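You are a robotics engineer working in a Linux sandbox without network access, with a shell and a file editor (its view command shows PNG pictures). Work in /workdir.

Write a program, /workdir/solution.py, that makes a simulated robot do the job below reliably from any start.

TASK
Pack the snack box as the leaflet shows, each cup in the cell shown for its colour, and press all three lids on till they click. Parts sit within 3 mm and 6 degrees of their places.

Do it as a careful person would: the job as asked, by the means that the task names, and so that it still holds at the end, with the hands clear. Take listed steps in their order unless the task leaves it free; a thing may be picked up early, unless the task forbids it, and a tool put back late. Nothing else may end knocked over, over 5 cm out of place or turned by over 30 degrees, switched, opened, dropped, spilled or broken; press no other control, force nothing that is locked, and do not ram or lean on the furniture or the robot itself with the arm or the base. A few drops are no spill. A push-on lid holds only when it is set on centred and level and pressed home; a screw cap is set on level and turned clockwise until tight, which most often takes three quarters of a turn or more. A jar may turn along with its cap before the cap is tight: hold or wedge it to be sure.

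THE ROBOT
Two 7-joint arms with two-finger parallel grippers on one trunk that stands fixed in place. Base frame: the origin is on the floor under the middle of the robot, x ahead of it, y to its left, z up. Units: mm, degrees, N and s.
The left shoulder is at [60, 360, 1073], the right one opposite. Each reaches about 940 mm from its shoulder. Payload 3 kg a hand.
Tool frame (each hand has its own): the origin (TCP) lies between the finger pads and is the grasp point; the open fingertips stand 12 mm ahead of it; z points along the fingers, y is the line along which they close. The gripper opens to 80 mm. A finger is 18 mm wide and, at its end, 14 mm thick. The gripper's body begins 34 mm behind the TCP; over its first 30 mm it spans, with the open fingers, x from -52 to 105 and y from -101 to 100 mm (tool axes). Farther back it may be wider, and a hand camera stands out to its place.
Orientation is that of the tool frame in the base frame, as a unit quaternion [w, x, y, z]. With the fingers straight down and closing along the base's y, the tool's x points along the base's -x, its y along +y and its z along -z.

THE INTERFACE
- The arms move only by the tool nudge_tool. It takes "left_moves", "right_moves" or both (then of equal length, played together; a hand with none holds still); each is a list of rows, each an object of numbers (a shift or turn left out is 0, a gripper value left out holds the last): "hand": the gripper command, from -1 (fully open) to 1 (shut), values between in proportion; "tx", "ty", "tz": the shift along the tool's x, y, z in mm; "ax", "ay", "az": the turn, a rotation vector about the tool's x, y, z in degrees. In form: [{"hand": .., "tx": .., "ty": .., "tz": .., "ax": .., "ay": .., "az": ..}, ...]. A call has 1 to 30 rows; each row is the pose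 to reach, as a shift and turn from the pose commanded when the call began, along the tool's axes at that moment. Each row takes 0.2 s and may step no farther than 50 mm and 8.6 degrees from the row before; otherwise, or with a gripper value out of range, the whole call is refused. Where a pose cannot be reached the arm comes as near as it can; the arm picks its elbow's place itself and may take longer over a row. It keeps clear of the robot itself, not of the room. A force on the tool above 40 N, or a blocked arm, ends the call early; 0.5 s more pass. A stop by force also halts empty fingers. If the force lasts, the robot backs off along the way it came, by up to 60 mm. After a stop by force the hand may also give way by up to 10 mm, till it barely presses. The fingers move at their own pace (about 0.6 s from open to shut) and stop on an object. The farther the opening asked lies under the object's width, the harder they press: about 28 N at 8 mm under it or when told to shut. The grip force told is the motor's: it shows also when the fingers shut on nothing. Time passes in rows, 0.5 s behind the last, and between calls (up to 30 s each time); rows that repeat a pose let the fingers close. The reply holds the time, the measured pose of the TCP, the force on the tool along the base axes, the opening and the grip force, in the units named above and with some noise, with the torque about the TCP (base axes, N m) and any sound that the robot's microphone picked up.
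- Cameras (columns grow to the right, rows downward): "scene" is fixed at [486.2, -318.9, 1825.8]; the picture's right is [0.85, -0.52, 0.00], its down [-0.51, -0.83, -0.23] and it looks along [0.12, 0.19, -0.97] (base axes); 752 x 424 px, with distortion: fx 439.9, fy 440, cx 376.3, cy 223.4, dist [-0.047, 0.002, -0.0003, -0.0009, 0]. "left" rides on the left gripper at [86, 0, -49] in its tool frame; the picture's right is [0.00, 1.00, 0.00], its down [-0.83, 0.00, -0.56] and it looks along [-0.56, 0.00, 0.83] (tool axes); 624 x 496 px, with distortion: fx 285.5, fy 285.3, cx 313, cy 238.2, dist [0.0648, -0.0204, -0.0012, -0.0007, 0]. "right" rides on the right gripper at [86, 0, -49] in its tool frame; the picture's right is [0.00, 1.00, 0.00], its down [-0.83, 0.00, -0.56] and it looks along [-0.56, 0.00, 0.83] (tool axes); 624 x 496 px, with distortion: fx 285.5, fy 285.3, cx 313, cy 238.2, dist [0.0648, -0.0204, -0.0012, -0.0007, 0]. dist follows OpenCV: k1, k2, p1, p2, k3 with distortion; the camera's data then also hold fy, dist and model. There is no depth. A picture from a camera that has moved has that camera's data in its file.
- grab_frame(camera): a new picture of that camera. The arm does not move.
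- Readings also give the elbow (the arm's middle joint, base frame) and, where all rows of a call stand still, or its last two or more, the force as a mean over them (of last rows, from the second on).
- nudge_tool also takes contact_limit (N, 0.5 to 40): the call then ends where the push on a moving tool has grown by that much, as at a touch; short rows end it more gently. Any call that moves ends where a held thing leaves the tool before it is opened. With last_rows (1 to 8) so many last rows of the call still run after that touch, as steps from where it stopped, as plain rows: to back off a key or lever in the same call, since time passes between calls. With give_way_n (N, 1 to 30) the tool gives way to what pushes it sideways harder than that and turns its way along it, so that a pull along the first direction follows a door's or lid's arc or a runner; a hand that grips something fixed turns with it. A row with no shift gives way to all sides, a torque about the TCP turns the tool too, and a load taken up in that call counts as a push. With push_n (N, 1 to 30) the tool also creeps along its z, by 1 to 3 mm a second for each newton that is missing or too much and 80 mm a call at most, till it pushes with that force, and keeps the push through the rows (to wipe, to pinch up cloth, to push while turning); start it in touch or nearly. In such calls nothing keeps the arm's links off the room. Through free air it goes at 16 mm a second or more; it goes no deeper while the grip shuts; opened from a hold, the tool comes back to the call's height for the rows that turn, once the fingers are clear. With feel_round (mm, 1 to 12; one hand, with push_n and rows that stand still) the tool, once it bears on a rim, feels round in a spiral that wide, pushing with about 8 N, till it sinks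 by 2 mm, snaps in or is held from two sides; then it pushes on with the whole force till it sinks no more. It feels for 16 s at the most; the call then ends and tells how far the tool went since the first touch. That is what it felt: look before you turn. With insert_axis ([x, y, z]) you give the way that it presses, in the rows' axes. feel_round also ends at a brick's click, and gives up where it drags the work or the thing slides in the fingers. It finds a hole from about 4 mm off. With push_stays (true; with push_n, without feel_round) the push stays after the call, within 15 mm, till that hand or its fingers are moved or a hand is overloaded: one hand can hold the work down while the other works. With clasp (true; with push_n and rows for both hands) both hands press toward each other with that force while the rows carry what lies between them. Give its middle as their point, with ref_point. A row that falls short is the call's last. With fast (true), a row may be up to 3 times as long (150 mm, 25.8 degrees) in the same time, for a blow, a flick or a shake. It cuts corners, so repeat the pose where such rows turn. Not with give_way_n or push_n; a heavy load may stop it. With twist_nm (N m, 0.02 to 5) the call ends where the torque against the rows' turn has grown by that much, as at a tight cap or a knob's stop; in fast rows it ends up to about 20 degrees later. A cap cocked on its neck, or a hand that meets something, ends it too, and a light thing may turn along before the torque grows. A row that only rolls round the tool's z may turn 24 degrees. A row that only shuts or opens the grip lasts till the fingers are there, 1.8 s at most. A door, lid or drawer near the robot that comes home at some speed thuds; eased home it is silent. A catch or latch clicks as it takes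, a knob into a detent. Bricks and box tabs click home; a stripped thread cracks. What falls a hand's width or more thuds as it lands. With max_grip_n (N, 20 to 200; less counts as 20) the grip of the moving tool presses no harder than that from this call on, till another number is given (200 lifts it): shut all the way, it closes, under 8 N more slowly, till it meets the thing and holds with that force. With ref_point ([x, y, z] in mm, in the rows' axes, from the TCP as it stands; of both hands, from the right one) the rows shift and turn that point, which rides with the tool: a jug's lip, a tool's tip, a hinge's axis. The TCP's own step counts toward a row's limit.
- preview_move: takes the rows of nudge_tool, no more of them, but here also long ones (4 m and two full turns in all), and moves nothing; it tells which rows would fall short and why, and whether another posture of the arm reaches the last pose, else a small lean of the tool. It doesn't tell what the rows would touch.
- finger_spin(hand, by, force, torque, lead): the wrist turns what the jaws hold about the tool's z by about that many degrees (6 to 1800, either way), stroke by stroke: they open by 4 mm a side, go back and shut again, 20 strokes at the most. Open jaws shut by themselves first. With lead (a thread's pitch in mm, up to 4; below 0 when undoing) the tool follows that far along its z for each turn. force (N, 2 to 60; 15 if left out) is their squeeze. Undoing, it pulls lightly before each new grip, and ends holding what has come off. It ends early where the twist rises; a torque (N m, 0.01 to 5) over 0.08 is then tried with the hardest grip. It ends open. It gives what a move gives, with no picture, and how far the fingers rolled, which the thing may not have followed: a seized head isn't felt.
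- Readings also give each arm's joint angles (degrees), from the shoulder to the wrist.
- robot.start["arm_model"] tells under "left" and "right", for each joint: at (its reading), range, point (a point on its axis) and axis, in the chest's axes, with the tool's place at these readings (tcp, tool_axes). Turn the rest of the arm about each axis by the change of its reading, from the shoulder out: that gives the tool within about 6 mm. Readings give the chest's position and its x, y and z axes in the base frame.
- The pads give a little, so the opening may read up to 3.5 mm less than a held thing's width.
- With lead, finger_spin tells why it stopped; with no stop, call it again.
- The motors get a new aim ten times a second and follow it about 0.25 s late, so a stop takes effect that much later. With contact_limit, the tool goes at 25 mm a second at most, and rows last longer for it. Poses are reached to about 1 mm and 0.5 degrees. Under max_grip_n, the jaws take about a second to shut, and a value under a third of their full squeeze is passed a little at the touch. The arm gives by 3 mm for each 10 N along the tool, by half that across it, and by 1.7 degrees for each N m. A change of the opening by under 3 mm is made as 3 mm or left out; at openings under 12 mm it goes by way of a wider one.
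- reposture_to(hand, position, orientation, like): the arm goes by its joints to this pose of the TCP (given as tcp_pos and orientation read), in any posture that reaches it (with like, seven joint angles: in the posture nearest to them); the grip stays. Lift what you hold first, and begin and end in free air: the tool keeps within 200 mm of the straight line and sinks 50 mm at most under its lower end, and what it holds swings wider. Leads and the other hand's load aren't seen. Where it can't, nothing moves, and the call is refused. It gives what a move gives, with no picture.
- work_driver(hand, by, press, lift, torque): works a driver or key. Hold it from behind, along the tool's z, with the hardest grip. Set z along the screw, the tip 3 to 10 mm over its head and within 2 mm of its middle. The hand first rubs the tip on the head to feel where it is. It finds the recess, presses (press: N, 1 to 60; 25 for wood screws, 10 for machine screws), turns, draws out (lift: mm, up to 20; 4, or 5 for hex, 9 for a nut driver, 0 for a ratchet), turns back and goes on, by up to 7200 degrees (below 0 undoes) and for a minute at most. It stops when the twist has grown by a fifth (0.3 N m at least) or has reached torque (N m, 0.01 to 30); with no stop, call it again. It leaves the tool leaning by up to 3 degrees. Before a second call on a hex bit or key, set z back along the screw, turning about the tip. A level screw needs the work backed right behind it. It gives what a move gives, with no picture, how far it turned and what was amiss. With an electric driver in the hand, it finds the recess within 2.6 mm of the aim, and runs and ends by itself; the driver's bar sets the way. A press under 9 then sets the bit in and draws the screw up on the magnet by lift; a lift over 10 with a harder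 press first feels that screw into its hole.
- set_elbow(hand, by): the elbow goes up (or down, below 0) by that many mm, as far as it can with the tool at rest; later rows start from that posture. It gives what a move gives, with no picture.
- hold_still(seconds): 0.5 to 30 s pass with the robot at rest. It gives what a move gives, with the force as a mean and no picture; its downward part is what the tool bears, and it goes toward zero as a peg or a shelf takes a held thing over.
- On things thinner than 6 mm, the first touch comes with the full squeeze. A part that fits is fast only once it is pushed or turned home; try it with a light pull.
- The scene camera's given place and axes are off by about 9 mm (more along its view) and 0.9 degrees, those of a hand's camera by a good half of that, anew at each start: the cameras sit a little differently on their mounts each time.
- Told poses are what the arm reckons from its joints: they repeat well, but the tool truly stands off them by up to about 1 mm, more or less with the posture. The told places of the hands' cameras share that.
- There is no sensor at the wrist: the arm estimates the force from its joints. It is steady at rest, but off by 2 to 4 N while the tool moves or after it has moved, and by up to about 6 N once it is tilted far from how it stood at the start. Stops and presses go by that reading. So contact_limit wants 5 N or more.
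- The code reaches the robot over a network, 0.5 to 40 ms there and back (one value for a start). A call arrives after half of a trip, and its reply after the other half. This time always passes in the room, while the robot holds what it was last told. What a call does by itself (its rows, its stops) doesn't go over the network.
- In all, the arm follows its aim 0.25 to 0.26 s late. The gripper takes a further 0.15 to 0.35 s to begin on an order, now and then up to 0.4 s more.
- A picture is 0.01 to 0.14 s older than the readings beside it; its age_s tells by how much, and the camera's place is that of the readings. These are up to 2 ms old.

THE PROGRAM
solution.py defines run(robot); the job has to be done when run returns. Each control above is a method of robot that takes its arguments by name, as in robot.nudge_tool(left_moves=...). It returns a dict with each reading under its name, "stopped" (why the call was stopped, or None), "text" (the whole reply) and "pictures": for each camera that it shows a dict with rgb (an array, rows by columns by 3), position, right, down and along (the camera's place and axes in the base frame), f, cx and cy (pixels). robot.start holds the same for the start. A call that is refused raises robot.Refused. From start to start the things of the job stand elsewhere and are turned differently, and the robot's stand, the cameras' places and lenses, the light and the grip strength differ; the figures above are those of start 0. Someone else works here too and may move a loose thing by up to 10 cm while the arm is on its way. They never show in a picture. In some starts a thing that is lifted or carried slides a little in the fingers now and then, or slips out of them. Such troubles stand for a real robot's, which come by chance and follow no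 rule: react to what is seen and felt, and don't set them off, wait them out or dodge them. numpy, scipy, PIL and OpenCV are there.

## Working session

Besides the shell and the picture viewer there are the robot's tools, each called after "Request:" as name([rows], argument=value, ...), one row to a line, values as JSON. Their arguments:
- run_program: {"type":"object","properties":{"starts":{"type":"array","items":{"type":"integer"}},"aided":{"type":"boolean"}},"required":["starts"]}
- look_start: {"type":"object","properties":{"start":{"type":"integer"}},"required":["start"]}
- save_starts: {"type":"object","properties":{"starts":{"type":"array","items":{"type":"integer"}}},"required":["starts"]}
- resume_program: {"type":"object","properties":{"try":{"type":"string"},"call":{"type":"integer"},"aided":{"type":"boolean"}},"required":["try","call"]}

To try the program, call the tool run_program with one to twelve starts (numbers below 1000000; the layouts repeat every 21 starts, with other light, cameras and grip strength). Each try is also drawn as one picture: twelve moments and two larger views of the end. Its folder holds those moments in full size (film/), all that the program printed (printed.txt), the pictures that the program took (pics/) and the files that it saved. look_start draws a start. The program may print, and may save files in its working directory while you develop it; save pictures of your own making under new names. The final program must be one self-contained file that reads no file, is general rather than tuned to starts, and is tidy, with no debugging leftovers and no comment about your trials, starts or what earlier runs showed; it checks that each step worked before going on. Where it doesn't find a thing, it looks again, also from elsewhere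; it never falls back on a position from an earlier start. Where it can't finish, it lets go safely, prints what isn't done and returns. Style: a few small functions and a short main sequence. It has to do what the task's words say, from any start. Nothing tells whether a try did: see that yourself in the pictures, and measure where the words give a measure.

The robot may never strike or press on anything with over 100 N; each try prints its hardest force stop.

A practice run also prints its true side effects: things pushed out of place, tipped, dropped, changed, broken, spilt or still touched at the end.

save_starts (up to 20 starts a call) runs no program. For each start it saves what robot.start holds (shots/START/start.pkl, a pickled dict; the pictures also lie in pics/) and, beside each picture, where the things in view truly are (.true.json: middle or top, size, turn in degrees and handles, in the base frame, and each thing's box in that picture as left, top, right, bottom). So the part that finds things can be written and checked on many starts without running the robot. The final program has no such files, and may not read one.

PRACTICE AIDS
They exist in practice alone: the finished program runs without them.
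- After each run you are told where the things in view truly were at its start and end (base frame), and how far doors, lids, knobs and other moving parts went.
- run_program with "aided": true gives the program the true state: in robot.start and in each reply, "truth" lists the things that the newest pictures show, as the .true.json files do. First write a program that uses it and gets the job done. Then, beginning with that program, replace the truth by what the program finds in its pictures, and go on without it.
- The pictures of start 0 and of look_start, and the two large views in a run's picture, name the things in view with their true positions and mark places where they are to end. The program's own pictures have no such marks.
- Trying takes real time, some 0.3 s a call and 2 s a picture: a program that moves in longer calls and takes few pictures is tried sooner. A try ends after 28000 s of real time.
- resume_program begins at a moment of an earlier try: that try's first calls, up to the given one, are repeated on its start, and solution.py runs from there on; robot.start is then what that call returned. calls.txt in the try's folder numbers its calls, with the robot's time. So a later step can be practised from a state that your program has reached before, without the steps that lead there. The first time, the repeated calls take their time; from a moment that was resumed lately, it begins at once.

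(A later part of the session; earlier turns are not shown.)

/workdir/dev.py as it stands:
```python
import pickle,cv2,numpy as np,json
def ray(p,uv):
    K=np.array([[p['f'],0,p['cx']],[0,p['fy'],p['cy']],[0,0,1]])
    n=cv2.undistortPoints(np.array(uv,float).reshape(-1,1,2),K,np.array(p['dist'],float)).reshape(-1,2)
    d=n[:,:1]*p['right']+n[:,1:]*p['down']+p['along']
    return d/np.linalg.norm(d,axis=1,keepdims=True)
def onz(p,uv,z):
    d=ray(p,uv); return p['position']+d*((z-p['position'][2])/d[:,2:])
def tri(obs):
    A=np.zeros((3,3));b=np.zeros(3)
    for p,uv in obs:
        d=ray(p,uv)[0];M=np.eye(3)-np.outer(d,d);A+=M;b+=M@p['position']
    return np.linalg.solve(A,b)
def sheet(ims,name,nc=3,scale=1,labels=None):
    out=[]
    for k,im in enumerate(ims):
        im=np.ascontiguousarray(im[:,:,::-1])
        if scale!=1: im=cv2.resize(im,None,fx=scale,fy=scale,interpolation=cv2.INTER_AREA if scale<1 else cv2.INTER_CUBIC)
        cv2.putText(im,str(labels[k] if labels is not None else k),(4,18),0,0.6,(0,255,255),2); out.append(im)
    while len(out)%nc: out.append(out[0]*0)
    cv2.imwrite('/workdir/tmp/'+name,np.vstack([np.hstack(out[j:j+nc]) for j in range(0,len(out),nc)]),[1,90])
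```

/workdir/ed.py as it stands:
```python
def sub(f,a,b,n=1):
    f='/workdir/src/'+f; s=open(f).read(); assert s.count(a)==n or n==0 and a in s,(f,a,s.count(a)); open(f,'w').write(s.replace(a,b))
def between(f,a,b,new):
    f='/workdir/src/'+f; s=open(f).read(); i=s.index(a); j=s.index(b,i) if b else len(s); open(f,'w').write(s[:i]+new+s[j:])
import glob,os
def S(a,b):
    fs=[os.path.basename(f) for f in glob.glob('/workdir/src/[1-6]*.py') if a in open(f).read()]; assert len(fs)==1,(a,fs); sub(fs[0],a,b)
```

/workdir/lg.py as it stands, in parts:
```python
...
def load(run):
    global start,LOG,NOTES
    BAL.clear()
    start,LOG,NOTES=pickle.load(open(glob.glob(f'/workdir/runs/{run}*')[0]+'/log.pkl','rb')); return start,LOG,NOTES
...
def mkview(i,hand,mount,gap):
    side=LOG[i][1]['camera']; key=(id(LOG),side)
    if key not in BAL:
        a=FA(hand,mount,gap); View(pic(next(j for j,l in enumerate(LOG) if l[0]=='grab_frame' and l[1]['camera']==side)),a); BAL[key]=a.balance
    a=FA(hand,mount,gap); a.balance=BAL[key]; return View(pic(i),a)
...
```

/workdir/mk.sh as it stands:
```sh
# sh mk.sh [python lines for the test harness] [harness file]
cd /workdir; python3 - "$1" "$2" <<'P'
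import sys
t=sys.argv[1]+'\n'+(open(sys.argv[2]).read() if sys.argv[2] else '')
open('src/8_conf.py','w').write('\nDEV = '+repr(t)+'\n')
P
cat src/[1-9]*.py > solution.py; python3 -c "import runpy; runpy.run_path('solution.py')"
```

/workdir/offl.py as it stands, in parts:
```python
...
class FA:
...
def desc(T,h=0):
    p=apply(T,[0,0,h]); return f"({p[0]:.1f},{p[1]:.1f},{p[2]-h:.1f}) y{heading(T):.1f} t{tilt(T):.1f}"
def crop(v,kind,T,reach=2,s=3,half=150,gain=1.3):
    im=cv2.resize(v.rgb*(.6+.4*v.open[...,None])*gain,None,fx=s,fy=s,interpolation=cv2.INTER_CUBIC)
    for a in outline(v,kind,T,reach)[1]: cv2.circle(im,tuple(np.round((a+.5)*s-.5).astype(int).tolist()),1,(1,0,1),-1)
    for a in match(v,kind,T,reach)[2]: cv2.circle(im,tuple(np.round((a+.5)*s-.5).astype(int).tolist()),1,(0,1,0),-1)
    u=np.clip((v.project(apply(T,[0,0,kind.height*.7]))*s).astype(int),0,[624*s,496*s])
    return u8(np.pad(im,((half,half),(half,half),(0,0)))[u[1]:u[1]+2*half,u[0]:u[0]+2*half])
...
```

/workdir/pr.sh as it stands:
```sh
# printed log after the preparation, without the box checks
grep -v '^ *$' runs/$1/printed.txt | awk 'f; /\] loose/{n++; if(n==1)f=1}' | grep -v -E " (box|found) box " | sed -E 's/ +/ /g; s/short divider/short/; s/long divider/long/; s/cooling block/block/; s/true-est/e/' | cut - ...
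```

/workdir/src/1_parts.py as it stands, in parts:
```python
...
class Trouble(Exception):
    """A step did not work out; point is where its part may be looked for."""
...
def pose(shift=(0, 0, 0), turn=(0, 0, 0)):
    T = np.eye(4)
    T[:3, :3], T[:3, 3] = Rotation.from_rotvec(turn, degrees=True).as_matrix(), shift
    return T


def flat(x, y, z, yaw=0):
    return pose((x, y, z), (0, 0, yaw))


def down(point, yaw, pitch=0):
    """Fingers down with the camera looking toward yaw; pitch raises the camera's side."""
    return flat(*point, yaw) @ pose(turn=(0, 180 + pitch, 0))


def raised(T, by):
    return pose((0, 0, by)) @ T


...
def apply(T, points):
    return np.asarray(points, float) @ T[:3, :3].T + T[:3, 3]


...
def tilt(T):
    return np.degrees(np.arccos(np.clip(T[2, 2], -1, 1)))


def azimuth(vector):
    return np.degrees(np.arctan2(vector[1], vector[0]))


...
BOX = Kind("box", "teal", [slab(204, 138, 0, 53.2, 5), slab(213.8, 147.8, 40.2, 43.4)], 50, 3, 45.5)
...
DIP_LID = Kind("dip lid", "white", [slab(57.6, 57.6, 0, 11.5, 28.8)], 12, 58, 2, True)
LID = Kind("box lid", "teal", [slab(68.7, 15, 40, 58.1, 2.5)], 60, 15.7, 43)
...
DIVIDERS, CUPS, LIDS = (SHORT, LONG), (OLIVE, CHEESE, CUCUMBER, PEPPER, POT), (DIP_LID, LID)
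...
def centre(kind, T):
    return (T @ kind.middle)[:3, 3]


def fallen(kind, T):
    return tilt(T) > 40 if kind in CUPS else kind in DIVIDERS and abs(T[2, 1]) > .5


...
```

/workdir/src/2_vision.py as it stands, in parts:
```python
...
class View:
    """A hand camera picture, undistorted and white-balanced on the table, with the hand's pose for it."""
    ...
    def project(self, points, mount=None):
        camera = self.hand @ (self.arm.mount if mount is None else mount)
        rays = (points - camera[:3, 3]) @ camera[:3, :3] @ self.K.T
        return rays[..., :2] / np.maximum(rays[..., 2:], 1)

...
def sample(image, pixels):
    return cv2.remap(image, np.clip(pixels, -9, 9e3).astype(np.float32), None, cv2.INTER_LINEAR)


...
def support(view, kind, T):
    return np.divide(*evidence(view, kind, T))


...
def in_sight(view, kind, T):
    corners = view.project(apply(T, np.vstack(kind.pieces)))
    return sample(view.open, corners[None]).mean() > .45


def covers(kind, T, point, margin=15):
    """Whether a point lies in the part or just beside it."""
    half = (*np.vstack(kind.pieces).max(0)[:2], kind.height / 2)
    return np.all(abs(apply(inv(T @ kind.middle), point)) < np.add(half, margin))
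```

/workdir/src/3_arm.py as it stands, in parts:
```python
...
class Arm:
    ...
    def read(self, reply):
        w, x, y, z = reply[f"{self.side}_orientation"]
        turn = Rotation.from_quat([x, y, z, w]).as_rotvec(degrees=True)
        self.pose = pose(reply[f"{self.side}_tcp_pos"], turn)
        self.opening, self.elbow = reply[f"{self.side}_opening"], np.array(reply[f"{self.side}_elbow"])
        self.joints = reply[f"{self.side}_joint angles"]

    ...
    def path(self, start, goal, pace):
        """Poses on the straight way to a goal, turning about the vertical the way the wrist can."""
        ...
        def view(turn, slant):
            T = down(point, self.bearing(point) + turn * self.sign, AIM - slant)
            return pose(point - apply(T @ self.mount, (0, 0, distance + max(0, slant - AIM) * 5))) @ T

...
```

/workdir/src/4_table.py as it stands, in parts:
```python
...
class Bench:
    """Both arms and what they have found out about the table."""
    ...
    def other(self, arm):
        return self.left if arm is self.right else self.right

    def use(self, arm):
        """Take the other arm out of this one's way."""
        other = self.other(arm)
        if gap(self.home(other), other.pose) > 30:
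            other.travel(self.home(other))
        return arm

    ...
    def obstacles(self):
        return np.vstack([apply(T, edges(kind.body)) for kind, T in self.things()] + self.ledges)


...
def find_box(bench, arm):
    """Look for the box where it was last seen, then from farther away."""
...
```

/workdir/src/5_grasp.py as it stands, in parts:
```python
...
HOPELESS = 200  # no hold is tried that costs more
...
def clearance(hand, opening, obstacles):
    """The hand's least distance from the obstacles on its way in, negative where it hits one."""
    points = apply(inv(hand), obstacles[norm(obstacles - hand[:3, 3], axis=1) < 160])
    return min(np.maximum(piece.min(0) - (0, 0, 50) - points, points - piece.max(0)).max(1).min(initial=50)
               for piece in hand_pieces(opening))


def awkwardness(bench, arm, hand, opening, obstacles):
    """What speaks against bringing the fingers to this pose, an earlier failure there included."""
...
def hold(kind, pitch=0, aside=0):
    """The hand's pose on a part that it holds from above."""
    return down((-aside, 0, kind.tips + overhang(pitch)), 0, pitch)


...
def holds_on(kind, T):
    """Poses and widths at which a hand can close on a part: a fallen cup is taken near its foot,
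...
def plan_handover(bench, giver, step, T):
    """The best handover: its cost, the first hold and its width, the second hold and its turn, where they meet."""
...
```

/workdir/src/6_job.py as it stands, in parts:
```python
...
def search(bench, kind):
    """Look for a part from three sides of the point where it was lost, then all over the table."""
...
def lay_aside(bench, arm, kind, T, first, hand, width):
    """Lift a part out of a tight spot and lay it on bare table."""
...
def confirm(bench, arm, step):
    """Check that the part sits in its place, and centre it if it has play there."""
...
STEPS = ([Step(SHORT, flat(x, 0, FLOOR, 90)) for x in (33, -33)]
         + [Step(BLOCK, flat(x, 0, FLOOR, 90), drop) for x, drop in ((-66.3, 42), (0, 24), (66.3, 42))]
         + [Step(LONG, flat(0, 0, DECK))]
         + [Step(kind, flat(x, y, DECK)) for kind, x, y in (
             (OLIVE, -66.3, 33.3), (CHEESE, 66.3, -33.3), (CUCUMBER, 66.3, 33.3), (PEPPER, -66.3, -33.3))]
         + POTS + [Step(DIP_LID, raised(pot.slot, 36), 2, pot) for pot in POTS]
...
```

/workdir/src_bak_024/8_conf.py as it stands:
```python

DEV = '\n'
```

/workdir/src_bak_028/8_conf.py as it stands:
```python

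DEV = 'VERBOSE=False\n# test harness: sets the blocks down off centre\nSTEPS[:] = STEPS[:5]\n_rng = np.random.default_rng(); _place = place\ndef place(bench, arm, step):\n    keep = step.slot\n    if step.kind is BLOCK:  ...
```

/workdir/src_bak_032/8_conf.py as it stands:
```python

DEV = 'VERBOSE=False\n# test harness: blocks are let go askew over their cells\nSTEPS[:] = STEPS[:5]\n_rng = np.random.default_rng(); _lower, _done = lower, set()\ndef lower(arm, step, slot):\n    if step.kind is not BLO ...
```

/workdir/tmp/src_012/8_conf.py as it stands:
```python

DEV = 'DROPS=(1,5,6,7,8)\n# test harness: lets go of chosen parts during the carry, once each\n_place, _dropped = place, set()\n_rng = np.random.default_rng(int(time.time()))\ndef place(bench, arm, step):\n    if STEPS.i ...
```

```bash
cd /workdir && for s in 1 10 19; do echo == $s; sh pr.sh 034_start$s 170 | grep -A22 "TEST drop" | tail -16 | grep -v "search" | cut -c1-170 | tail -11; done; echo == 15;  sh pr.sh 034_start15 170 | grep -A26 "TEST slide box" | cut -c1-150 | grep -v "press"; echo == 18; sh pr.sh 034_start18 170 | grep -A22 "TEST drop dip" | cut -c1-170 | grep -v search
```

```text
== 1
[307] plan 1
[309] n69 pick pepper cup (612.2,-450.4,747.8) y40.0 t0.0 sup [1.0, 0.89] | e [ 0.8 -0.6 0.2] y-40.0 t0
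TEST drop pepper cup [-13.5 -61.1 -0. ]
pepper cup: TEST
[329] n73 stray pepper cup (695.0,-24.2,786.5) y-138.9 t86.0 sup [1.0, 1.0, 0.96] | e [ 0.7 0.3 -0. ] y-77.0 t86
[331] n74 locate pepper cup (695.2,-24.7,787.4) y-138.4 t86.0 sup [0.96] off [ 0.4 1. -0.1 -0.1 0. 0. ] | e [ 0.5 0.8 -1. ] y-77.0 t86
[331] plan 223
[331] drag 444 [ -9.4 -89.5 0. ]
TEST gave up: pepper cup the hands cannot get at the pepper cup
Stopped: the hands cannot get at the pepper cup. Not done: pepper cup, hummus pot, hummus pot, dip lid, dip lid, box lid
cpu 40.058631093 
== 10
TEST drop pepper cup [-0.7 -9.5 -0. ]
pepper cup: TEST
[319] n68 stray pepper cup (617.5,86.8,785.6) y-110.6 t86.8 sup [0.8, 1.0, 0.78] | e [-0.6 0.5 1.1] y-8.0 t86
[321] n69 locate pepper cup (617.0,86.9,785.2) y-109.6 t87.0 sup [0.85] off [ 0.3 -0.6 -0. 0.3 0.1 -0. ] | e [-0. 0.4 1.7] y-8.0 t86
[321] plan 210
[321] drag 261 [27.8 85.6 0. ]
TEST gave up: pepper cup the hands cannot get at the pepper cup
Stopped: the hands cannot get at the pepper cup. Not done: pepper cup, hummus pot, hummus pot, dip lid, dip lid, box lid
cpu 38.208973871 
== 19
[283] drag 243 [ -9.4 -89.5 0. ]
[285] n59 pick cheese cup (596.1,-35.8,782.4) y-137.2 t78.3 sup [0.63, 0.44] | e [ 0.1 -1.7 1.1] y-171.0 t87
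 [287] right t477.4 {'contact_limit': 7} [597.6, -21.3, 806.1] F [0.2, -0.8, 2.2] open 62.1 0.1 stopped in row 18 (right hand) TOUCH
cheese cup: the fingers did not get round it
[300] n63 stray cheese cup (595.3,-38.1,788.0) y173.1 t86.3 sup [1.0, 1.0, 0.69] | e [ 0. 0.3 -1.4] y-171.0 t87
[302] n64 locate cheese cup (595.8,-38.8,790.0) y173.2 t86.3 sup [0.99] off [-0.5 2. -0.6 0.1 0.1 0. ] | e [-0.4 1. -3.4] y-171.0 t87
[302] plan 201
[302] drag 247 [ -9.4 -89.5 0. ]
TEST gave up: cheese cup the hands cannot get at the cheese cup
Stopped: the hands cannot get at the cheese cup. Not done: cheese cup, cucumber cup, pepper cup, hummus pot, hummus pot, dip lid, dip lid, box lid
cpu 39.896428231 
== 15
TEST slide box lid [ 3.4 0. 1. 0. 10.4 0. ]
 [504] left t855.4 {'contact_limit': 7} [642.5, 42.7, 861.3] F [-0.7, 0.0, -2.2] open 15.8 27.6 stopped in row 5 (left hand) TOUCH
[505] short by True [ -4. 0.3 -17.3 -0.2 0.3 -0.1]
 [509] left t864.8 {'contact_limit': 5} [638.6, 40.5, 862.1] F [0.4, 0.2, 0.3] open 0.0 21.8 stopped in row 14 (left hand) TOUCH
box lid: it did not click
[527] n115 search box lid (642.5,42.7,740.0) y-0.0 t0.0 sup [0.09, 0.06, 0.06] | e [ 6.5 1.3 49. ] y27.0 t3
[527] n116 stray box lid (649.2,44.8,788.6) y27.8 t0.0 sup [1.0, 1.0, 0.99] | e [-0.2 -0.8 0.4] y27.0 t3
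TEST gave up: box lid the box is not to be seen
Stopped: the box is not to be seen. Not done: box lid
cpu 39.977274681 
== 18
TEST drop dip lid [ 13. -20.4 -0. ]
dip lid: TEST
[452] n102 stray dip lid (579.1,-104.4,739.9) y-1.8 t0.0 sup [1.0, 1.0, 1.0] | e [-1.1 0.4 0.1] y-136.0 t180
[454] n103 locate dip lid (578.4,-104.2,741.0) y-1.8 t0.0 sup [1.0] off [-0.8 0.3 1.2 -0. 0. 0. ] | e [-0.4 0.2 -1. ] y-136.0 t180
[454] grasp 110 0 2
[454] plan 2
[458] n104 pick dip lid (578.4,-104.4,740.6) y108.2 t0.0 sup [1.0, 0.97] | e [-0.4 0.4 -0.6] y-136.0 t180
 [467] right t738.0 {'contact_limit': 7} [503.6, -21.3, 822.6] F [1.7, -0.5, 0.4] open 57.1 28.7 stopped in row 6 (right hand) TOUCH
[468] short by True [-0.3 0.6 -6.6 -0. -0.1 -0.2]
 [472] right t748.3 {'contact_limit': 5} [502.8, -21.8, 823.1] F [1.7, 1.6, 2.4] open 0.0 27.4 stopped in row 18 (right hand) TOUCH
[474] press 10 False -1.3000001362571538
[475] press 15 False -1.5000001362571993
[476] press 20 False -1.5000001362571993
[477] press 25 False -1.5000001362571993
[478] press 30 False -1.600000136257222
[479] press 30 False -1.600000136257222
dip lid: it did not click
[492] n109 stray dip lid (502.4,-21.4,808.8) y-2.2 t0.0 sup [1.0, 0.97, 0.99] | e [-0.4 0.4 -0.8] y108.0 t180
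[494] n110 locate dip lid (502.5,-21.6,809.7) y-2.2 t0.0 sup [0.9] off [ 0.1 -0.2 0.9 -0. -0. -0. ] | e [-0.5 0.6 -1.7] y108.0 t180
[494] grasp 80 0 2
[494] plan 2
```

```bash
cd /workdir && python3 - <<'E'
import glob
from PIL import Image, ImageDraw
fs=[]
for s,k in((1,-1),(10,-1),(19,-1),(15,-5),(18,-14),(7,-14)):
    p=sorted(glob.glob(f'runs/034_start{s}/pics/*.png'),key=lambda f:int(f.split('/')[-1].split('_')[0])); fs.append(p[k])
im=Image.new('RGB',(1560,826))
for i,f in enumerate(fs):
    p=Image.open(f).convert('RGB').crop((112,60,512,378)).resize((520,413)); ImageDraw.Draw(p).text((4,4),f[5:],fill=(255,255,0)); im.paste(p,(520*(i%3),413*(i//3)))
im.save('tmp/o.png')
E
```

```text
(no output)
```

View /workdir/tmp/o.png

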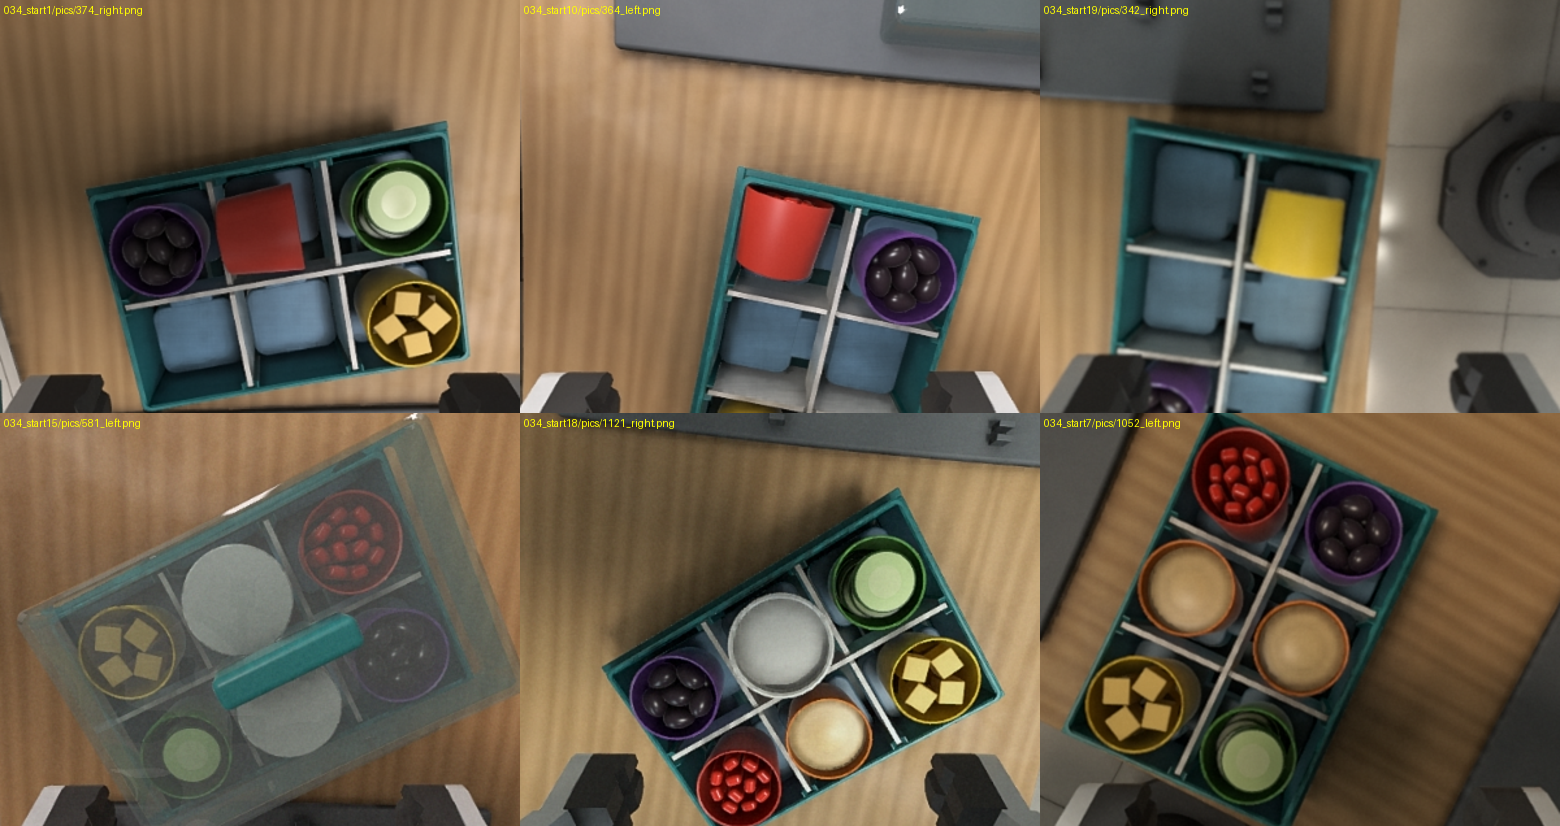

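```bash
cd /workdir && cat > tmp/a.py <<'E'
import glob,re,numpy as np
rows=[]
for f in sorted(glob.glob('/workdir/runs/0*/printed.txt')):
    box=None; L=open(f).read().split('\n')
    for i,l in enumerate(L):
        m=re.search(r'(?:box|found|calib) box \(([-\d.]+),([-\d.]+),[-\d.]+\) y([-\d.]+)',l)
        if m: box=list(map(float,m.groups()))
        if 'left the tool' in l and box and i+1<len(L) and 'slipped' in L[i+1]:
            p=re.search(r'\[([-\d.]+), ([-\d.]+), ([-\d.]+)\] F',l)
            if p:
                x,y,z=map(float,p.groups()); a=np.radians(box[2]); dx,dy=x-box[0],y-box[1]
                u,v=dx*np.cos(a)+dy*np.sin(a),-dx*np.sin(a)+dy*np.cos(a)
                rows.append((L[i+1].split(':')[0],max(abs(u)-102,abs(v)-69),z))
for k in ('divider','block','cup|pot','dip','box lid'):
    d=sorted(round(r[1]) for r in rows if re.search(k,r[0])); print(k,len(d),d)
E
python3 tmp/a.py; grep -h -B1 "slipped" runs/034_start{4,12}/printed.txt | cut -c1-200 | head -12
```

```text
divider 9 [-68, -68, -66, 20, 46, 59, 107, 121, 171]
block 13 [-36, 3, 34, 82, 109, 111, 130, 180, 189, 195, 215, 235, 292]
cup|pot 19 [-36, 15, 54, 59, 98, 103, 140, 142, 176, 179, 197, 233, 271, 275, 283, 295, 332, 358, 373]
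dip 8 [68, 78, 168, 212, 257, 261, 272, 340]
box lid 3 [-16, 147, 163]
   [236] right t385.6 {} [527.2, -309.2, 867.4] F [2.2, -0.4, -2.8] open 41.9 0.1 stopped in row 4 (right hand): the held thing left the tool
olive cup: it slipped out of the right hand
--
   [312] right t508.4 {} [658.6, -169.3, 866.2] F [0.5, -0.6, -3.0] open 41.9 0.1 stopped in row 4 (right hand): the held thing left the tool
cucumber cup: it slipped out of the right hand
--
   [342] right t540.9 {} [539.0, -151.0, 867.8] F [0.4, -0.3, -0.4] open 41.9 0.1 stopped in row 9 (right hand): the held thing left the tool
hummus pot: it slipped out of the right hand
--
   [383] right t598.9 {} [540.3, -379.8, 868.0] F [0.9, 0.2, -1.2] open 41.9 0.0 stopped in row 4 (right hand): the held thing left the tool
hummus pot: it slipped out of the right hand
--
```

```bash
cd /workdir && cat lg.py | head -20; cat > tmp/b.py <<'E'
import sys,os,re; sys.path.insert(0,'/workdir')
from offl import *
out=[]
def ring(view,T):
    a,r=np.meshgrid(np.radians(np.arange(0,360,10)),np.arange(10,28.6,.5))
    return sample(view.rgb.min(2),view.project(apply(T,np.dstack([r*np.cos(a),r*np.sin(a),0*r+11.5]))))
for d in sorted(glob.glob('/workdir/runs/03[04]*')+glob.glob('/workdir/runs/02[3-5]*')):
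    if not os.path.exists(d+'/log.pkl'): continue
    txt=open(d+'/printed.txt').read()
    if 'locate dip lid' not in txt: continue
    start,LOG,NOTES=pickle.load(open(d+'/log.pkl','rb'))
    for m in re.finditer(r'n(\d+) (locate|stray) dip lid.*sup \[([\d.]+).*t(\d+)\n',txt):
        what,name,T,vs=NOTES[int(m[1])]
        if float(m[3])<.6: continue
        for i,H,M,g in vs:
            p=list(LOG[i][2]['pictures'].values())[0]; v=View(p,FA(H,M,g))
            if support(v,DIP_LID,T)>.6: out.append((d[-12:],int(m[1]),what,int(m[4]),ring(v,T)))
pickle.dump(out,open('tmp/rings.pkl','wb')); print(len(out),sum(o[3]>90 for o in out))
E
timeout 570 python3 tmp/b.py; cat > tmp/a.py <<'E'
import pickle,numpy as np
o=pickle.load(open('tmp/rings.pkl','rb'))
def f1(p):  # deepest dip between the middle and the rim
    dip=np.minimum(np.maximum.accumulate(p,0),np.maximum.accumulate(p[::-1],0)[::-1])-p
    return np.percentile(dip.max(0),75)/np.median(p)
def f2(p): return np.percentile(np.ptp(p[:32],axis=0),75)/np.median(p)
for f in (f1,f2):
  for w in ('locate','stray'):
    for flip in (0,1):
        a=np.array([f(x[4]) for x in o if (x[3]>90)==flip and x[2]==w]); print(f.__name__,w,flip,len(a),np.percentile(a,[0,5,50,95,100]).round(3))
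E
python3 tmp/a.py
```

```text
from offl import *
import sys
def load(run):
    global start,LOG,NOTES
    BAL.clear()
    start,LOG,NOTES=pickle.load(open(glob.glob(f'/workdir/runs/{run}*')[0]+'/log.pkl','rb')); return start,LOG,NOTES
KINDS={k.name:k for k in list(globals().values()) if isinstance(k,Kind)}
def pic(i): return list(LOG[i][2]['pictures'].values())[0]
BAL={}
def mkview(i,hand,mount,gap):
    side=LOG[i][1]['camera']; key=(id(LOG),side)
    if key not in BAL:
        a=FA(hand,mount,gap); View(pic(next(j for j,l in enumerate(LOG) if l[0]=='grab_frame' and l[1]['camera']==side)),a); BAL[key]=a.balance
    a=FA(hand,mount,gap); a.balance=BAL[key]; return View(pic(i),a)
def truth(i):
    t=LOG[i][2].get('truth',[]); return t['things'] if isinstance(t,dict) else t
211 107
f1 locate 0 62 [0.003 0.005 0.014 0.027 0.045]
f1 locate 1 27 [0.537 0.559 0.662 0.702 0.711]
f1 stray 0 42 [0.004 0.005 0.012 0.022 0.024]
f1 stray 1 80 [0.269 0.356 0.579 0.659   nan]
f2 locate 0 62 [0.026 0.042 0.075 0.116 0.203]
f2 locate 1 27 [0.537 0.562 0.692 0.719 0.728]
f2 stray 0 42 [0.01  0.018 0.032 0.061 0.068]
f2 stray 1 80 [0.344 0.405 0.594 0.682   nan]/workdir/tmp/a.py:5: RuntimeWarning: divide by zero encountered in scalar divide
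  return np.percentile(dip.max(0),75)/np.median(p)
numpy/lib/_function_base_impl.py:4671: RuntimeWarning: invalid value encountered in subtract
  diff_b_a = subtract(b, a)
/workdir/tmp/a.py:6: RuntimeWarning: divide by zero encountered in scalar divide
  def f2(p): return np.percentile(np.ptp(p[:32],axis=0),75)/np.median(p)
```

```bash
cd /workdir && cat > tmp/e.py <<'E'
import sys; sys.path.insert(0,'/workdir')
from ed import *
S('''    @property
    def body(self):''','''    @property
    def inverted(self):
        return pose((0, 0, self.height), (180, 0, 0))

    @property
    def body(self):''')
S('''    return tilt(T) > 40 if kind in CUPS else kind in DIVIDERS and abs(T[2, 1]) > .5
''','''    return abs(T[2, 1]) > .5 if kind in DIVIDERS else kind.round and tilt(T) > (40 if kind in CUPS else 120)
''')
S('''def right_way_up(kind, T, views):
    """Of the two poses with this outline, the upright one, or for a fallen divider the one that has
    the notches where the pictures do."""''','''def hollow(view, T):
    """Whether a picture looks into a dip lid, whose shaded inside shows as a ring within its rim."""
    angle, radius = np.meshgrid(np.radians(range(0, 360, 10)), np.arange(10, 28.6, .5))
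    face = np.dstack([radius * np.cos(angle), radius * np.sin(angle), np.full(radius.shape, 11.5)])
    rays = sample(view.rgb.min(2), view.project(apply(T, face)))
    dips = np.minimum(np.maximum.accumulate(rays), np.maximum.accumulate(rays[::-1])[::-1]) - rays
    return np.percentile(dips.max(0), 70) > .17 * np.median(rays)


def right_way_up(kind, T, views):
    """Of the two poses with this outline, the upright one, unless a dip lid shows its inside or
    a fallen divider has its notches on the other edge."""''')
S('''    both = T, T @ pose((0, 0, kind.height), (180, 0, 0))
    return T if kind in CUPS else min(both, key=filled if fallen(kind, T) else tilt)
''','''    both = sorted([T, T @ kind.inverted], key=tilt)
    if kind is DIP_LID:
        rings = [hollow(view, both[0]) for view in views if in_sight(view, kind, T)]
        return both[int(2 * sum(rings) > len(rings))]
    return T if kind in CUPS else min(both, key=filled if fallen(kind, T) else tilt)
''')
S('''    if not fallen(kind, T):
        return [(T @ flat(0, 0, 0, turn) @ hold(kind, pitch), kind.width)
''','''    if kind is DIP_LID and fallen(kind, T):
        return holds_on(kind, T @ kind.inverted)
    if not fallen(kind, T):
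        return [(T @ flat(0, 0, 0, turn) @ hold(kind, pitch), kind.width)
''')
S('''def easiest_hold(bench, arm, kind, T, obstacles):
    """Its cost, the hand's pose and the width."""
    return min(((awkwardness(bench, arm, hand, width + 14, obstacles), hand, width)
                for hand, width in holds_on(kind, T)), key=lambda choice: choice[0])
''','''def pinches(kind, T):
    """Shallow holds on a lying cup, across it or from end to end, that do for lifting it out of a cell."""
    return [(raised(down(apply(T, (0, 0, z)), azimuth(T[:3, 2]) + turn + flip), 18), width, extra)
            for z, turn, width, extra in ((36, 0, 50, 35), (22, 90, 44, 55)) for flip in (0, 180)
            if kind in CUPS and 40 < tilt(T) < 150]


def easiest_hold(bench, arm, kind, T, obstacles):
    """Its cost, the hand's pose and the width."""
    holds = [(*choice, 0) for choice in holds_on(kind, T)] + pinches(kind, T)
    return min(((awkwardness(bench, arm, hand, width + 14, obstacles) + extra, hand, width)
                for hand, width, extra in holds), key=lambda choice: choice[0])
''')
S('''    rest = frame @ kind.lying if fallen(kind, T) else frame
''','''    rest = frame @ (kind.inverted if tilt(T) > 150 else kind.lying) if fallen(kind, T) else frame
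''')
S('''    if fallen(kind, T) and effort < min(30, cost - 50):
        lay_aside(bench, arm, kind, T, view, *grasp)
        raise Trouble("it had to be laid aside first")
''','''    inside = covers(BOX, bench.box, centre(kind, T), 5)
    if fallen(kind, T) and effort < min(HOPELESS if inside else 30, cost - 50):
        lay_aside(bench, arm, kind, T, view, *grasp)
        raise Trouble("it had to be laid aside first")
    if inside:
        return
''')
S('''    if bench.looker is not arm:
        find_box(bench, arm)
''','''    if bench.looker is not arm and not (kind is LID and covers(LID, guess, bench.box[:3, 3], 170)):
        find_box(bench, arm)
''')
S('''            if step.pot and step.clicked is False:  # pressing in vain may have moved the pot
                confirm(bench, bench.use(bench.other(arm)), step.pot)
''','''            if step.clicked is False:
                look_under(bench, bench.other(arm), step)
''')
S('''def account_for(bench, step, T):''','''def look_under(bench, arm, step):
    """Find the box, and centre the pot, anew: pressing a lid in vain may have moved them."""
    find_box(bench, bench.use(arm))
    if step.pot:
        confirm(bench, arm, step.pot)


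def account_for(bench, step, T):''')
E
python3 tmp/e.py && python3 - <<'E'
import sys; sys.path.insert(0,'/workdir')
from ed import *
S('''not (kind is LID and covers(LID, guess, bench.box[:3, 3], 170)):''','''not (kind is LID and covers(BOX, bench.box, guess[:3, 3], 60)):''')
E
cat > tmp/a.py <<'E'
import sys; sys.path.insert(0,'/workdir')
from lg import *
import lg
class Stub:
    Refused=KeyError
for s,n,k,side in ((1,74,9,'right'),(10,69,9,'left'),(19,64,7,'right')):
    st,LOG,NOTES=load(f'034_start{s}/'); Stub.start=st; b=Bench(Stub())
    b.box=[T for w,nm,T,v in NOTES[:n] if nm=='box'][-1]; b.packed=STEPS[:k]; T=NOTES[n][2]; kind=STEPS[k].kind; arm=getattr(b,side)
    ob=b.obstacles(); print(s,apply(inv(b.box),centre(kind,T)),covers(BOX,b.box,centre(kind,T),5))
    for h,w,e in pinches(kind,T): print(w,apply(inv(b.box),h[:3,3]),round(clearance(h,w+14,ob),1),round(awkwardness(b,arm,h,w+14,ob)+e))
    print(easiest_hold(b,arm,kind,T,ob)[::2])
st,LOG,NOTES=load('034_start18/'); Stub.start=st; b=Bench(Stub()); b.box=[T for w,nm,T,v in NOTES[:102] if nm=='box'][-1]; b.packed=STEPS[:12]
for n in (102,109):
    T=right_way_up(DIP_LID,NOTES[n][2],[mkview(*v) for v in NOTES[n][3]]); t=time.time()
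    c,side,w,grasp,turn,at=plan_handover(b,b.right,STEPS[12],T); print(desc(T),c,side[:3,2],grasp[:3,2],(at@side)[:3,2],(at@turn@grasp)[:3,2],time.time()-t)
E
python3 tmp/a.py
```

```text
Traceback (most recent call last):
  File "/workdir/tmp/a.py", line 7, in <module>
    st,LOG,NOTES=load(f'034_start{s}/'); Stub.start=st; b=Bench(Stub())
                 ~~~~^^^^^^^^^^^^^^^^^^
  File "/workdir/lg.py", line 6, in load
    start,LOG,NOTES=pickle.load(open(glob.glob(f'/workdir/runs/{run}*')[0]+'/log.pkl','rb')); return start,LOG,NOTES
                                ~~~~^^^^^^^^^^^^^^^^^^^^^^^^^^^^^^^^^^^^^^^^^^^^^^^^^^^^^^^
FileNotFoundError: [Errno 2] No such file or directory: '/workdir/runs/034_start1/film/log.pkl'
```

```bash
cd /workdir && sed -i "s#glob.glob(f'/workdir/runs/{run}\*')#sorted(glob.glob(f'/workdir/runs/{run}*'))#" lg.py && sed -i "s#034_start{s}/#034_start{s}#; s#034_start18/#034_start18#" tmp/a.py && python3 tmp/a.py
```

```text
1 [-8.37 30.91 49.  ] True
50 [ 5.6  30.83 67.98] 2.8 46
50 [ 5.6  30.83 67.98] 2.8 45
44 [-8.37 30.91 67.  ] -3.9 225
44 [-8.37 30.91 67.  ] -3.9 203
(np.float64(45.383609485171476), 50)
10 [-75.47 -41.06  46.33] True
50 [-89.45 -40.62  65.06] 1.6 59
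50 [-89.45 -40.62  65.06] 1.6 58
44 [-75.47 -41.06  64.33] 0.3 107
44 [-75.47 -41.06  64.33] 0.3 106
(np.float64(57.53691012950712), 50)
19 [ 59.42 -33.91  51.36] True
50 [ 45.45 -33.89  70.25] 5.0 38
50 [ 45.45 -33.89  70.25] 5.0 141
44 [ 59.42 -33.91  69.36] 4.2 62
44 [ 59.42 -33.91  69.36] 4.2 61
(np.float64(37.907061588441316), 50)
(579.1,-104.4,751.9) y178.2 t180.0 11.629977668735313 [-0.  0.  1.] [ 0.  0. -1.] [ 0.  1. -0.] [ 0. -1. -0.] 9.559552192687988
(502.4,-21.4,820.8) y177.8 t180.0 10.706629928165478 [-0.06  0.34  0.94] [ 0.  0. -1.] [-0.03  0.98 -0.17] [-0.03 -0.98 -0.17] 8.842472553253174
```

```bash
cd /workdir && sh mk.sh "VERBOSE=False; SLIDE={14:.5}; DROP={6:.5,7:.6,8:.5,9:.6,10:.5,11:.6,12:.8,13:.8,14:.8}" over.txt
```

```text
(no output)
```

Request:
run_program(starts=[1,7,10,15,18,19], aided=true)

```text
start 1: the program ran to its end; ended at 1013 s after 620 calls; force stops 0; side effects: none; picture: runs/035_start1/film.png
truly, at the start (base frame, mm): snack box middle [661.0, 0.0, 767.0], turned 8.0 degrees; cooling block middle [566.0, 359.0, 758.0], turned -75.0 degrees; cooling block middle [564.0, 247.0, 758.0], turned -90.0 degrees; cooling block middle [564.0, 159.0, 758.0], turned -90.0 degrees; short divider middle [560.0, -245.0, 772.0], turned 0.0 degrees; short divider middle [560.0, -285.0, 772.0], turned 0.0 degrees; long divider middle [600.0, -205.0, 762.0], turned 0.0 degrees; pepper cup middle [613.0, -451.0, 770.0], turned -40.0 degrees; cucumber cup middle [522.0, -347.0, 770.0], turned -90.0 degrees; cheese cup middle [606.0, -347.0, 770.0], turned -90.0 degrees; olive cup middle [508.0, -437.0, 770.0], turned -25.0 degrees; hummus pot middle [678.0, -330.0, 770.0], turned -6.0 degrees; hummus pot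 middle [690.0, -430.0, 770.0], turned -90.0 degrees; dip lid middle [865.0, -341.0, 746.0], turned -58.0 degrees; dip lid middle [777.0, -430.0, 754.0], turned -90.0 degrees; snack box lid middle [736.0, 247.0, 778.0], turned -90.0 degrees
truly, at the end (base frame, mm): snack box middle [662.0, 1.0, 767.0], turned 8.0 degrees; cooling block middle [596.0, -8.0, 754.0], turned 8.0 degrees; cooling block middle [662.0, 2.0, 754.0], turned -172.0 degrees; cooling block middle [727.0, 11.0, 754.0], turned -171.0 degrees; short divider middle [630.0, -4.0, 768.0], turned 98.0 degrees; short divider middle [695.0, 5.0, 768.0], turned 98.0 degrees; long divider middle [662.0, 1.0, 778.0], turned 8.0 degrees; pepper cup middle [723.0, 44.0, 786.0], turned -27.0 degrees; cucumber cup middle [601.0, -41.0, 786.0], turned -67.0 degrees; cheese cup middle [590.0, 24.0, 786.0], turned -86.0 degrees; olive cup middle [731.0, -23.0, 786.0], turned -3.0 degrees; hummus pot middle [656.0, 41.0, 786.0], turned 50.0 degrees; hummus pot middle [666.0, -33.0, 786.0], turned -76.0 degrees; dip lid middle [656.0, 41.0, 805.0], turned -164.0 degrees; dip lid middle [666.0, -33.0, 805.0], turned -68.0 degrees; snack box lid middle [662.0, 1.0, 814.0], turned 8.0 degrees

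start 7: the program ran to its end; ended at 2126 s after 1106 calls; force stops 0; side effects: none; picture: runs/035_start7/film.png
truly, at the start (base frame, mm): snack box middle [732.0, -69.0, 767.0], turned -166.0 degrees; cooling block middle [644.0, 336.0, 758.0], turned -87.0 degrees; cooling block middle [608.0, 254.0, 758.0], turned -86.0 degrees; cooling block middle [667.0, 125.0, 758.0], turned -178.0 degrees; short divider middle [660.0, -245.0, 772.0], turned 0.0 degrees; short divider middle [660.0, -285.0, 772.0], turned 0.0 degrees; long divider middle [700.0, -205.0, 762.0], turned 0.0 degrees; pepper cup middle [706.0, -430.0, 770.0], turned -90.0 degrees; cucumber cup middle [622.0, -347.0, 770.0], turned -90.0 degrees; cheese cup middle [706.0, -347.0, 770.0], turned -90.0 degrees; olive cup middle [595.0, -433.0, 770.0], turned -34.0 degrees; hummus pot middle [802.0, -324.0, 770.0], turned -165.0 degrees; hummus pot middle [821.0, -438.0, 770.0], turned -159.0 degrees; dip lid middle [937.0, -333.0, 751.0], turned 120.0 degrees; dip lid middle [926.0, -434.0, 752.0], turned 176.0 degrees; snack box lid middle [821.0, 258.0, 778.0], turned -87.0 degrees
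truly, at the end (base frame, mm): snack box middle [665.0, -12.0, 767.0], turned -178.0 degrees; cooling block middle [599.0, -14.0, 754.0], turned -178.0 degrees; cooling block middle [665.0, -12.0, 754.0], turned -178.0 degrees; cooling block middle [731.0, -9.0, 754.0], turned -178.0 degrees; short divider middle [632.0, -14.0, 768.0], turned 92.0 degrees; short divider middle [699.0, -12.0, 768.0], turned 92.0 degrees; long divider middle [665.0, -13.0, 778.0], turned 2.0 degrees; pepper cup middle [730.0, 22.0, 786.0], turned -10.0 degrees; cucumber cup middle [601.0, -48.0, 786.0], turned -97.0 degrees; cheese cup middle [597.0, 18.0, 786.0], turned -92.0 degrees; olive cup middle [733.0, -45.0, 786.0], turned -47.0 degrees; hummus pot middle [666.0, -47.0, 786.0], turned -172.0 degrees; hummus pot middle [664.0, 21.0, 786.0], turned -153.0 degrees; dip lid middle [685.0, -131.0, 746.0], turned 66.0 degrees; dip lid middle [666.0, -47.0, 805.0], turned -47.0 degrees; snack box lid middle [821.0, 258.0, 778.0], turned -87.0 degrees

start 10: the program ran to its end; ended at 1411 s after 822 calls; force stops 0; side effects: none; picture: runs/035_start10/film.png
truly, at the start (base frame, mm): snack box middle [674.0, 59.0, 767.0], turned -96.0 degrees; cooling block middle [569.0, 422.0, 758.0], turned -89.0 degrees; cooling block middle [570.0, 334.0, 758.0], turned -89.0 degrees; cooling block middle [571.0, 246.0, 758.0], turned -89.0 degrees; short divider middle [557.0, -165.0, 772.0], turned 2.0 degrees; short divider middle [558.0, -205.0, 772.0], turned 2.0 degrees; long divider middle [595.0, -124.0, 762.0], turned 2.0 degrees; pepper cup middle [592.0, -351.0, 770.0], turned 11.0 degrees; cucumber cup middle [522.0, -268.0, 770.0], turned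 -88.0 degrees; cheese cup middle [606.0, -265.0, 770.0], turned -88.0 degrees; olive cup middle [480.0, -351.0, 768.0], turned 57.0 degrees; hummus pot middle [702.0, -273.0, 770.0], turned -179.0 degrees; hummus pot middle [693.0, -345.0, 770.0], turned -88.0 degrees; dip lid middle [778.0, -259.0, 754.0], turned -88.0 degrees; dip lid middle [781.0, -342.0, 754.0], turned -88.0 degrees; snack box lid middle [742.0, 336.0, 778.0], turned -89.0 degrees
truly, at the end (base frame, mm): snack box middle [656.0, 30.0, 767.0], turned -97.0 degrees; cooling block middle [648.0, -37.0, 754.0], turned -97.0 degrees; cooling block middle [656.0, 30.0, 754.0], turned -96.0 degrees; cooling block middle [663.0, 96.0, 754.0], turned -96.0 degrees; short divider middle [652.0, -3.0, 768.0], turned -7.0 degrees; short divider middle [659.0, 63.0, 768.0], turned -7.0 degrees; long divider middle [655.0, 30.0, 778.0], turned 83.0 degrees; pepper cup middle [633.0, 98.0, 786.0], turned -1.0 degrees; cucumber cup middle [681.0, -37.0, 786.0], turned -108.0 degrees; cheese cup middle [614.0, -32.0, 786.0], turned 97.0 degrees; olive cup middle [696.0, 91.0, 786.0], turned 4.0 degrees; hummus pot middle [623.0, 34.0, 786.0], turned -113.0 degrees; hummus pot middle [688.0, 25.0, 786.0], turned -100.0 degrees; dip lid middle [688.0, 25.0, 805.0], turned 6.0 degrees; dip lid middle [623.0, 34.0, 805.0], turned -103.0 degrees; snack box lid middle [656.0, 30.0, 815.0], turned 84.0 degrees

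start 15: the program ran to its end; ended at 1919 s after 1075 calls; force stops 0; side effects: none; picture: runs/035_start15/film.png
truly, at the start (base frame, mm): snack box middle [681.0, 78.0, 767.0], turned -153.0 degrees; cooling block middle [535.0, 450.0, 758.0], turned 50.0 degrees; cooling block middle [563.0, 344.0, 758.0], turned -86.0 degrees; cooling block middle [569.0, 256.0, 758.0], turned -86.0 degrees; short divider middle [560.0, -145.0, 772.0], turned 0.0 degrees; short divider middle [560.0, -185.0, 772.0], turned 0.0 degrees; long divider middle [600.0, -105.0, 762.0], turned 0.0 degrees; pepper cup middle [606.0, -330.0, 770.0], turned -90.0 degrees; cucumber cup middle [689.0, -162.0, 770.0], turned 27.0 degrees; cheese cup middle [606.0, -247.0, 770.0], turned -90.0 degrees; olive cup middle [522.0, -330.0, 770.0], turned -90.0 degrees; hummus pot middle [496.0, -239.0, 770.0], turned -81.0 degrees; hummus pot middle [681.0, -319.0, 770.0], turned 88.0 degrees; dip lid middle [796.0, -224.0, 754.0], turned -124.0 degrees; dip lid middle [771.0, -344.0, 754.0], turned -117.0 degrees; snack box lid middle [734.0, 356.0, 778.0], turned -86.0 degrees
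truly, at the end (base frame, mm): snack box middle [759.0, 89.0, 767.0], turned -153.0 degrees; cooling block middle [699.0, 58.0, 754.0], turned 28.0 degrees; cooling block middle [760.0, 87.0, 754.0], turned -152.0 degrees; cooling block middle [817.0, 116.0, 754.0], turned -152.0 degrees; short divider middle [728.0, 75.0, 768.0], turned 117.0 degrees; short divider middle [788.0, 105.0, 768.0], turned 117.0 degrees; long divider middle [758.0, 90.0, 778.0], turned 27.0 degrees; pepper cup middle [804.0, 149.0, 786.0], turned -166.0 degrees; cucumber cup middle [714.0, 23.0, 786.0], turned 41.0 degrees; cheese cup middle [677.0, 92.0, 786.0], turned -78.0 degrees; olive cup middle [833.0, 82.0, 786.0], turned -50.0 degrees; hummus pot middle [777.0, 69.0, 786.0], turned 137.0 degrees; hummus pot middle [743.0, 119.0, 786.0], turned -117.0 degrees; dip lid middle [805.0, -46.0, 746.0], turned 95.0 degrees; dip lid middle [774.0, 58.0, 809.0], turned 50.0 degrees; snack box lid middle [734.0, 356.0, 778.0], turned -86.0 degrees

start 18: the program ran to its end; ended at 1159 s after 683 calls; force stops 1, the hardest at 40 N; side effects: none; picture: runs/035_start18/film.png
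truly, at the start (base frame, mm): snack box middle [480.0, 4.0, 767.0], turned -143.0 degrees; cooling block middle [413.0, 393.0, 758.0], turned -26.0 degrees; cooling block middle [418.0, 280.0, 758.0], turned -82.0 degrees; cooling block middle [430.0, 193.0, 758.0], turned -82.0 degrees; short divider middle [415.0, -201.0, 772.0], turned 2.0 degrees; short divider middle [416.0, -241.0, 772.0], turned 2.0 degrees; long divider middle [454.0, -160.0, 762.0], turned 2.0 degrees; pepper cup middle [466.0, -385.0, 770.0], turned -88.0 degrees; cucumber cup middle [380.0, -304.0, 770.0], turned -88.0 degrees; cheese cup middle [569.0, -207.0, 770.0], turned -65.0 degrees; olive cup middle [356.0, -396.0, 770.0], turned -97.0 degrees; hummus pot middle [469.0, -310.0, 770.0], turned -152.0 degrees; hummus pot middle [550.0, -382.0, 770.0], turned -88.0 degrees; dip lid middle [662.0, -270.0, 754.0], turned -109.0 degrees; dip lid middle [662.0, -405.0, 752.0], turned -174.0 degrees; snack box lid middle [588.0, 304.0, 778.0], turned -82.0 degrees
truly, at the end (base frame, mm): snack box middle [483.0, 3.0, 767.0], turned -143.0 degrees; cooling block middle [430.0, -37.0, 754.0], turned -143.0 degrees; cooling block middle [483.0, 3.0, 754.0], turned -143.0 degrees; cooling block middle [534.0, 44.0, 754.0], turned -143.0 degrees; short divider middle [457.0, -17.0, 768.0], turned 127.0 degrees; short divider middle [509.0, 23.0, 768.0], turned 127.0 degrees; long divider middle [483.0, 3.0, 778.0], turned 37.0 degrees; pepper cup middle [515.0, 69.0, 786.0], turned -45.0 degrees; cucumber cup middle [450.0, -63.0, 786.0], turned -64.0 degrees; cheese cup middle [411.0, -11.0, 786.0], turned -52.0 degrees; olive cup middle [555.0, 17.0, 786.0], turned -87.0 degrees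; hummus pot middle [503.0, -24.0, 786.0], turned 150.0 degrees; hummus pot middle [463.0, 29.0, 786.0], turned -67.0 degrees; dip lid middle [503.0, -24.0, 805.0], turned -123.0 degrees; dip lid middle [463.0, 29.0, 806.0], turned 32.0 degrees; snack box lid middle [483.0, 3.0, 815.0], turned 37.0 degrees

start 19: the program ran to its end; ended at 1238 s after 728 calls; force stops 0; side effects: none; picture: runs/035_start19/film.png
truly, at the start (base frame, mm): snack box middle [811.0, 60.0, 767.0], turned -97.0 degrees; cooling block middle [667.0, 430.0, 758.0], turned -92.0 degrees; cooling block middle [664.0, 342.0, 758.0], turned -92.0 degrees; cooling block middle [640.0, 240.0, 758.0], turned -77.0 degrees; short divider middle [660.0, -145.0, 772.0], turned 0.0 degrees; short divider middle [660.0, -185.0, 772.0], turned 0.0 degrees; long divider middle [700.0, -105.0, 762.0], turned 0.0 degrees; pepper cup middle [706.0, -330.0, 770.0], turned -90.0 degrees; cucumber cup middle [622.0, -247.0, 770.0], turned -90.0 degrees; cheese cup middle [706.0, -247.0, 770.0], turned -90.0 degrees; olive cup middle [570.0, -346.0, 767.0], turned 19.0 degrees; hummus pot middle [790.0, -247.0, 770.0], turned -90.0 degrees; hummus pot middle [790.0, -330.0, 770.0], turned -90.0 degrees; dip lid middle [918.0, -245.0, 753.0], turned 66.0 degrees; dip lid middle [899.0, -335.0, 754.0], turned 70.0 degrees; snack box lid middle [836.0, 336.0, 778.0], turned -92.0 degrees
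truly, at the end (base frame, mm): snack box middle [641.0, 48.0, 767.0], turned -96.0 degrees; cooling block middle [634.0, -17.0, 754.0], turned -97.0 degrees; cooling block middle [641.0, 49.0, 754.0], turned -97.0 degrees; cooling block middle [647.0, 114.0, 754.0], turned -97.0 degrees; short divider middle [637.0, 15.0, 768.0], turned -6.0 degrees; short divider middle [644.0, 80.0, 768.0], turned -6.0 degrees; long divider middle [641.0, 47.0, 778.0], turned 84.0 degrees; pepper cup middle [615.0, 118.0, 786.0], turned -101.0 degrees; cucumber cup middle [667.0, -22.0, 786.0], turned 118.0 degrees; cheese cup middle [600.0, -14.0, 786.0], turned -102.0 degrees; olive cup middle [681.0, 110.0, 786.0], turned -61.0 degrees; hummus pot middle [674.0, 43.0, 786.0], turned -89.0 degrees; hummus pot middle [608.0, 50.0, 786.0], turned -107.0 degrees; dip lid middle [674.0, 43.0, 805.0], turned -175.0 degrees; dip lid middle [608.0, 50.0, 805.0], turned -50.0 degrees; snack box lid middle [641.0, 48.0, 815.0], turned -96.0 degrees
```

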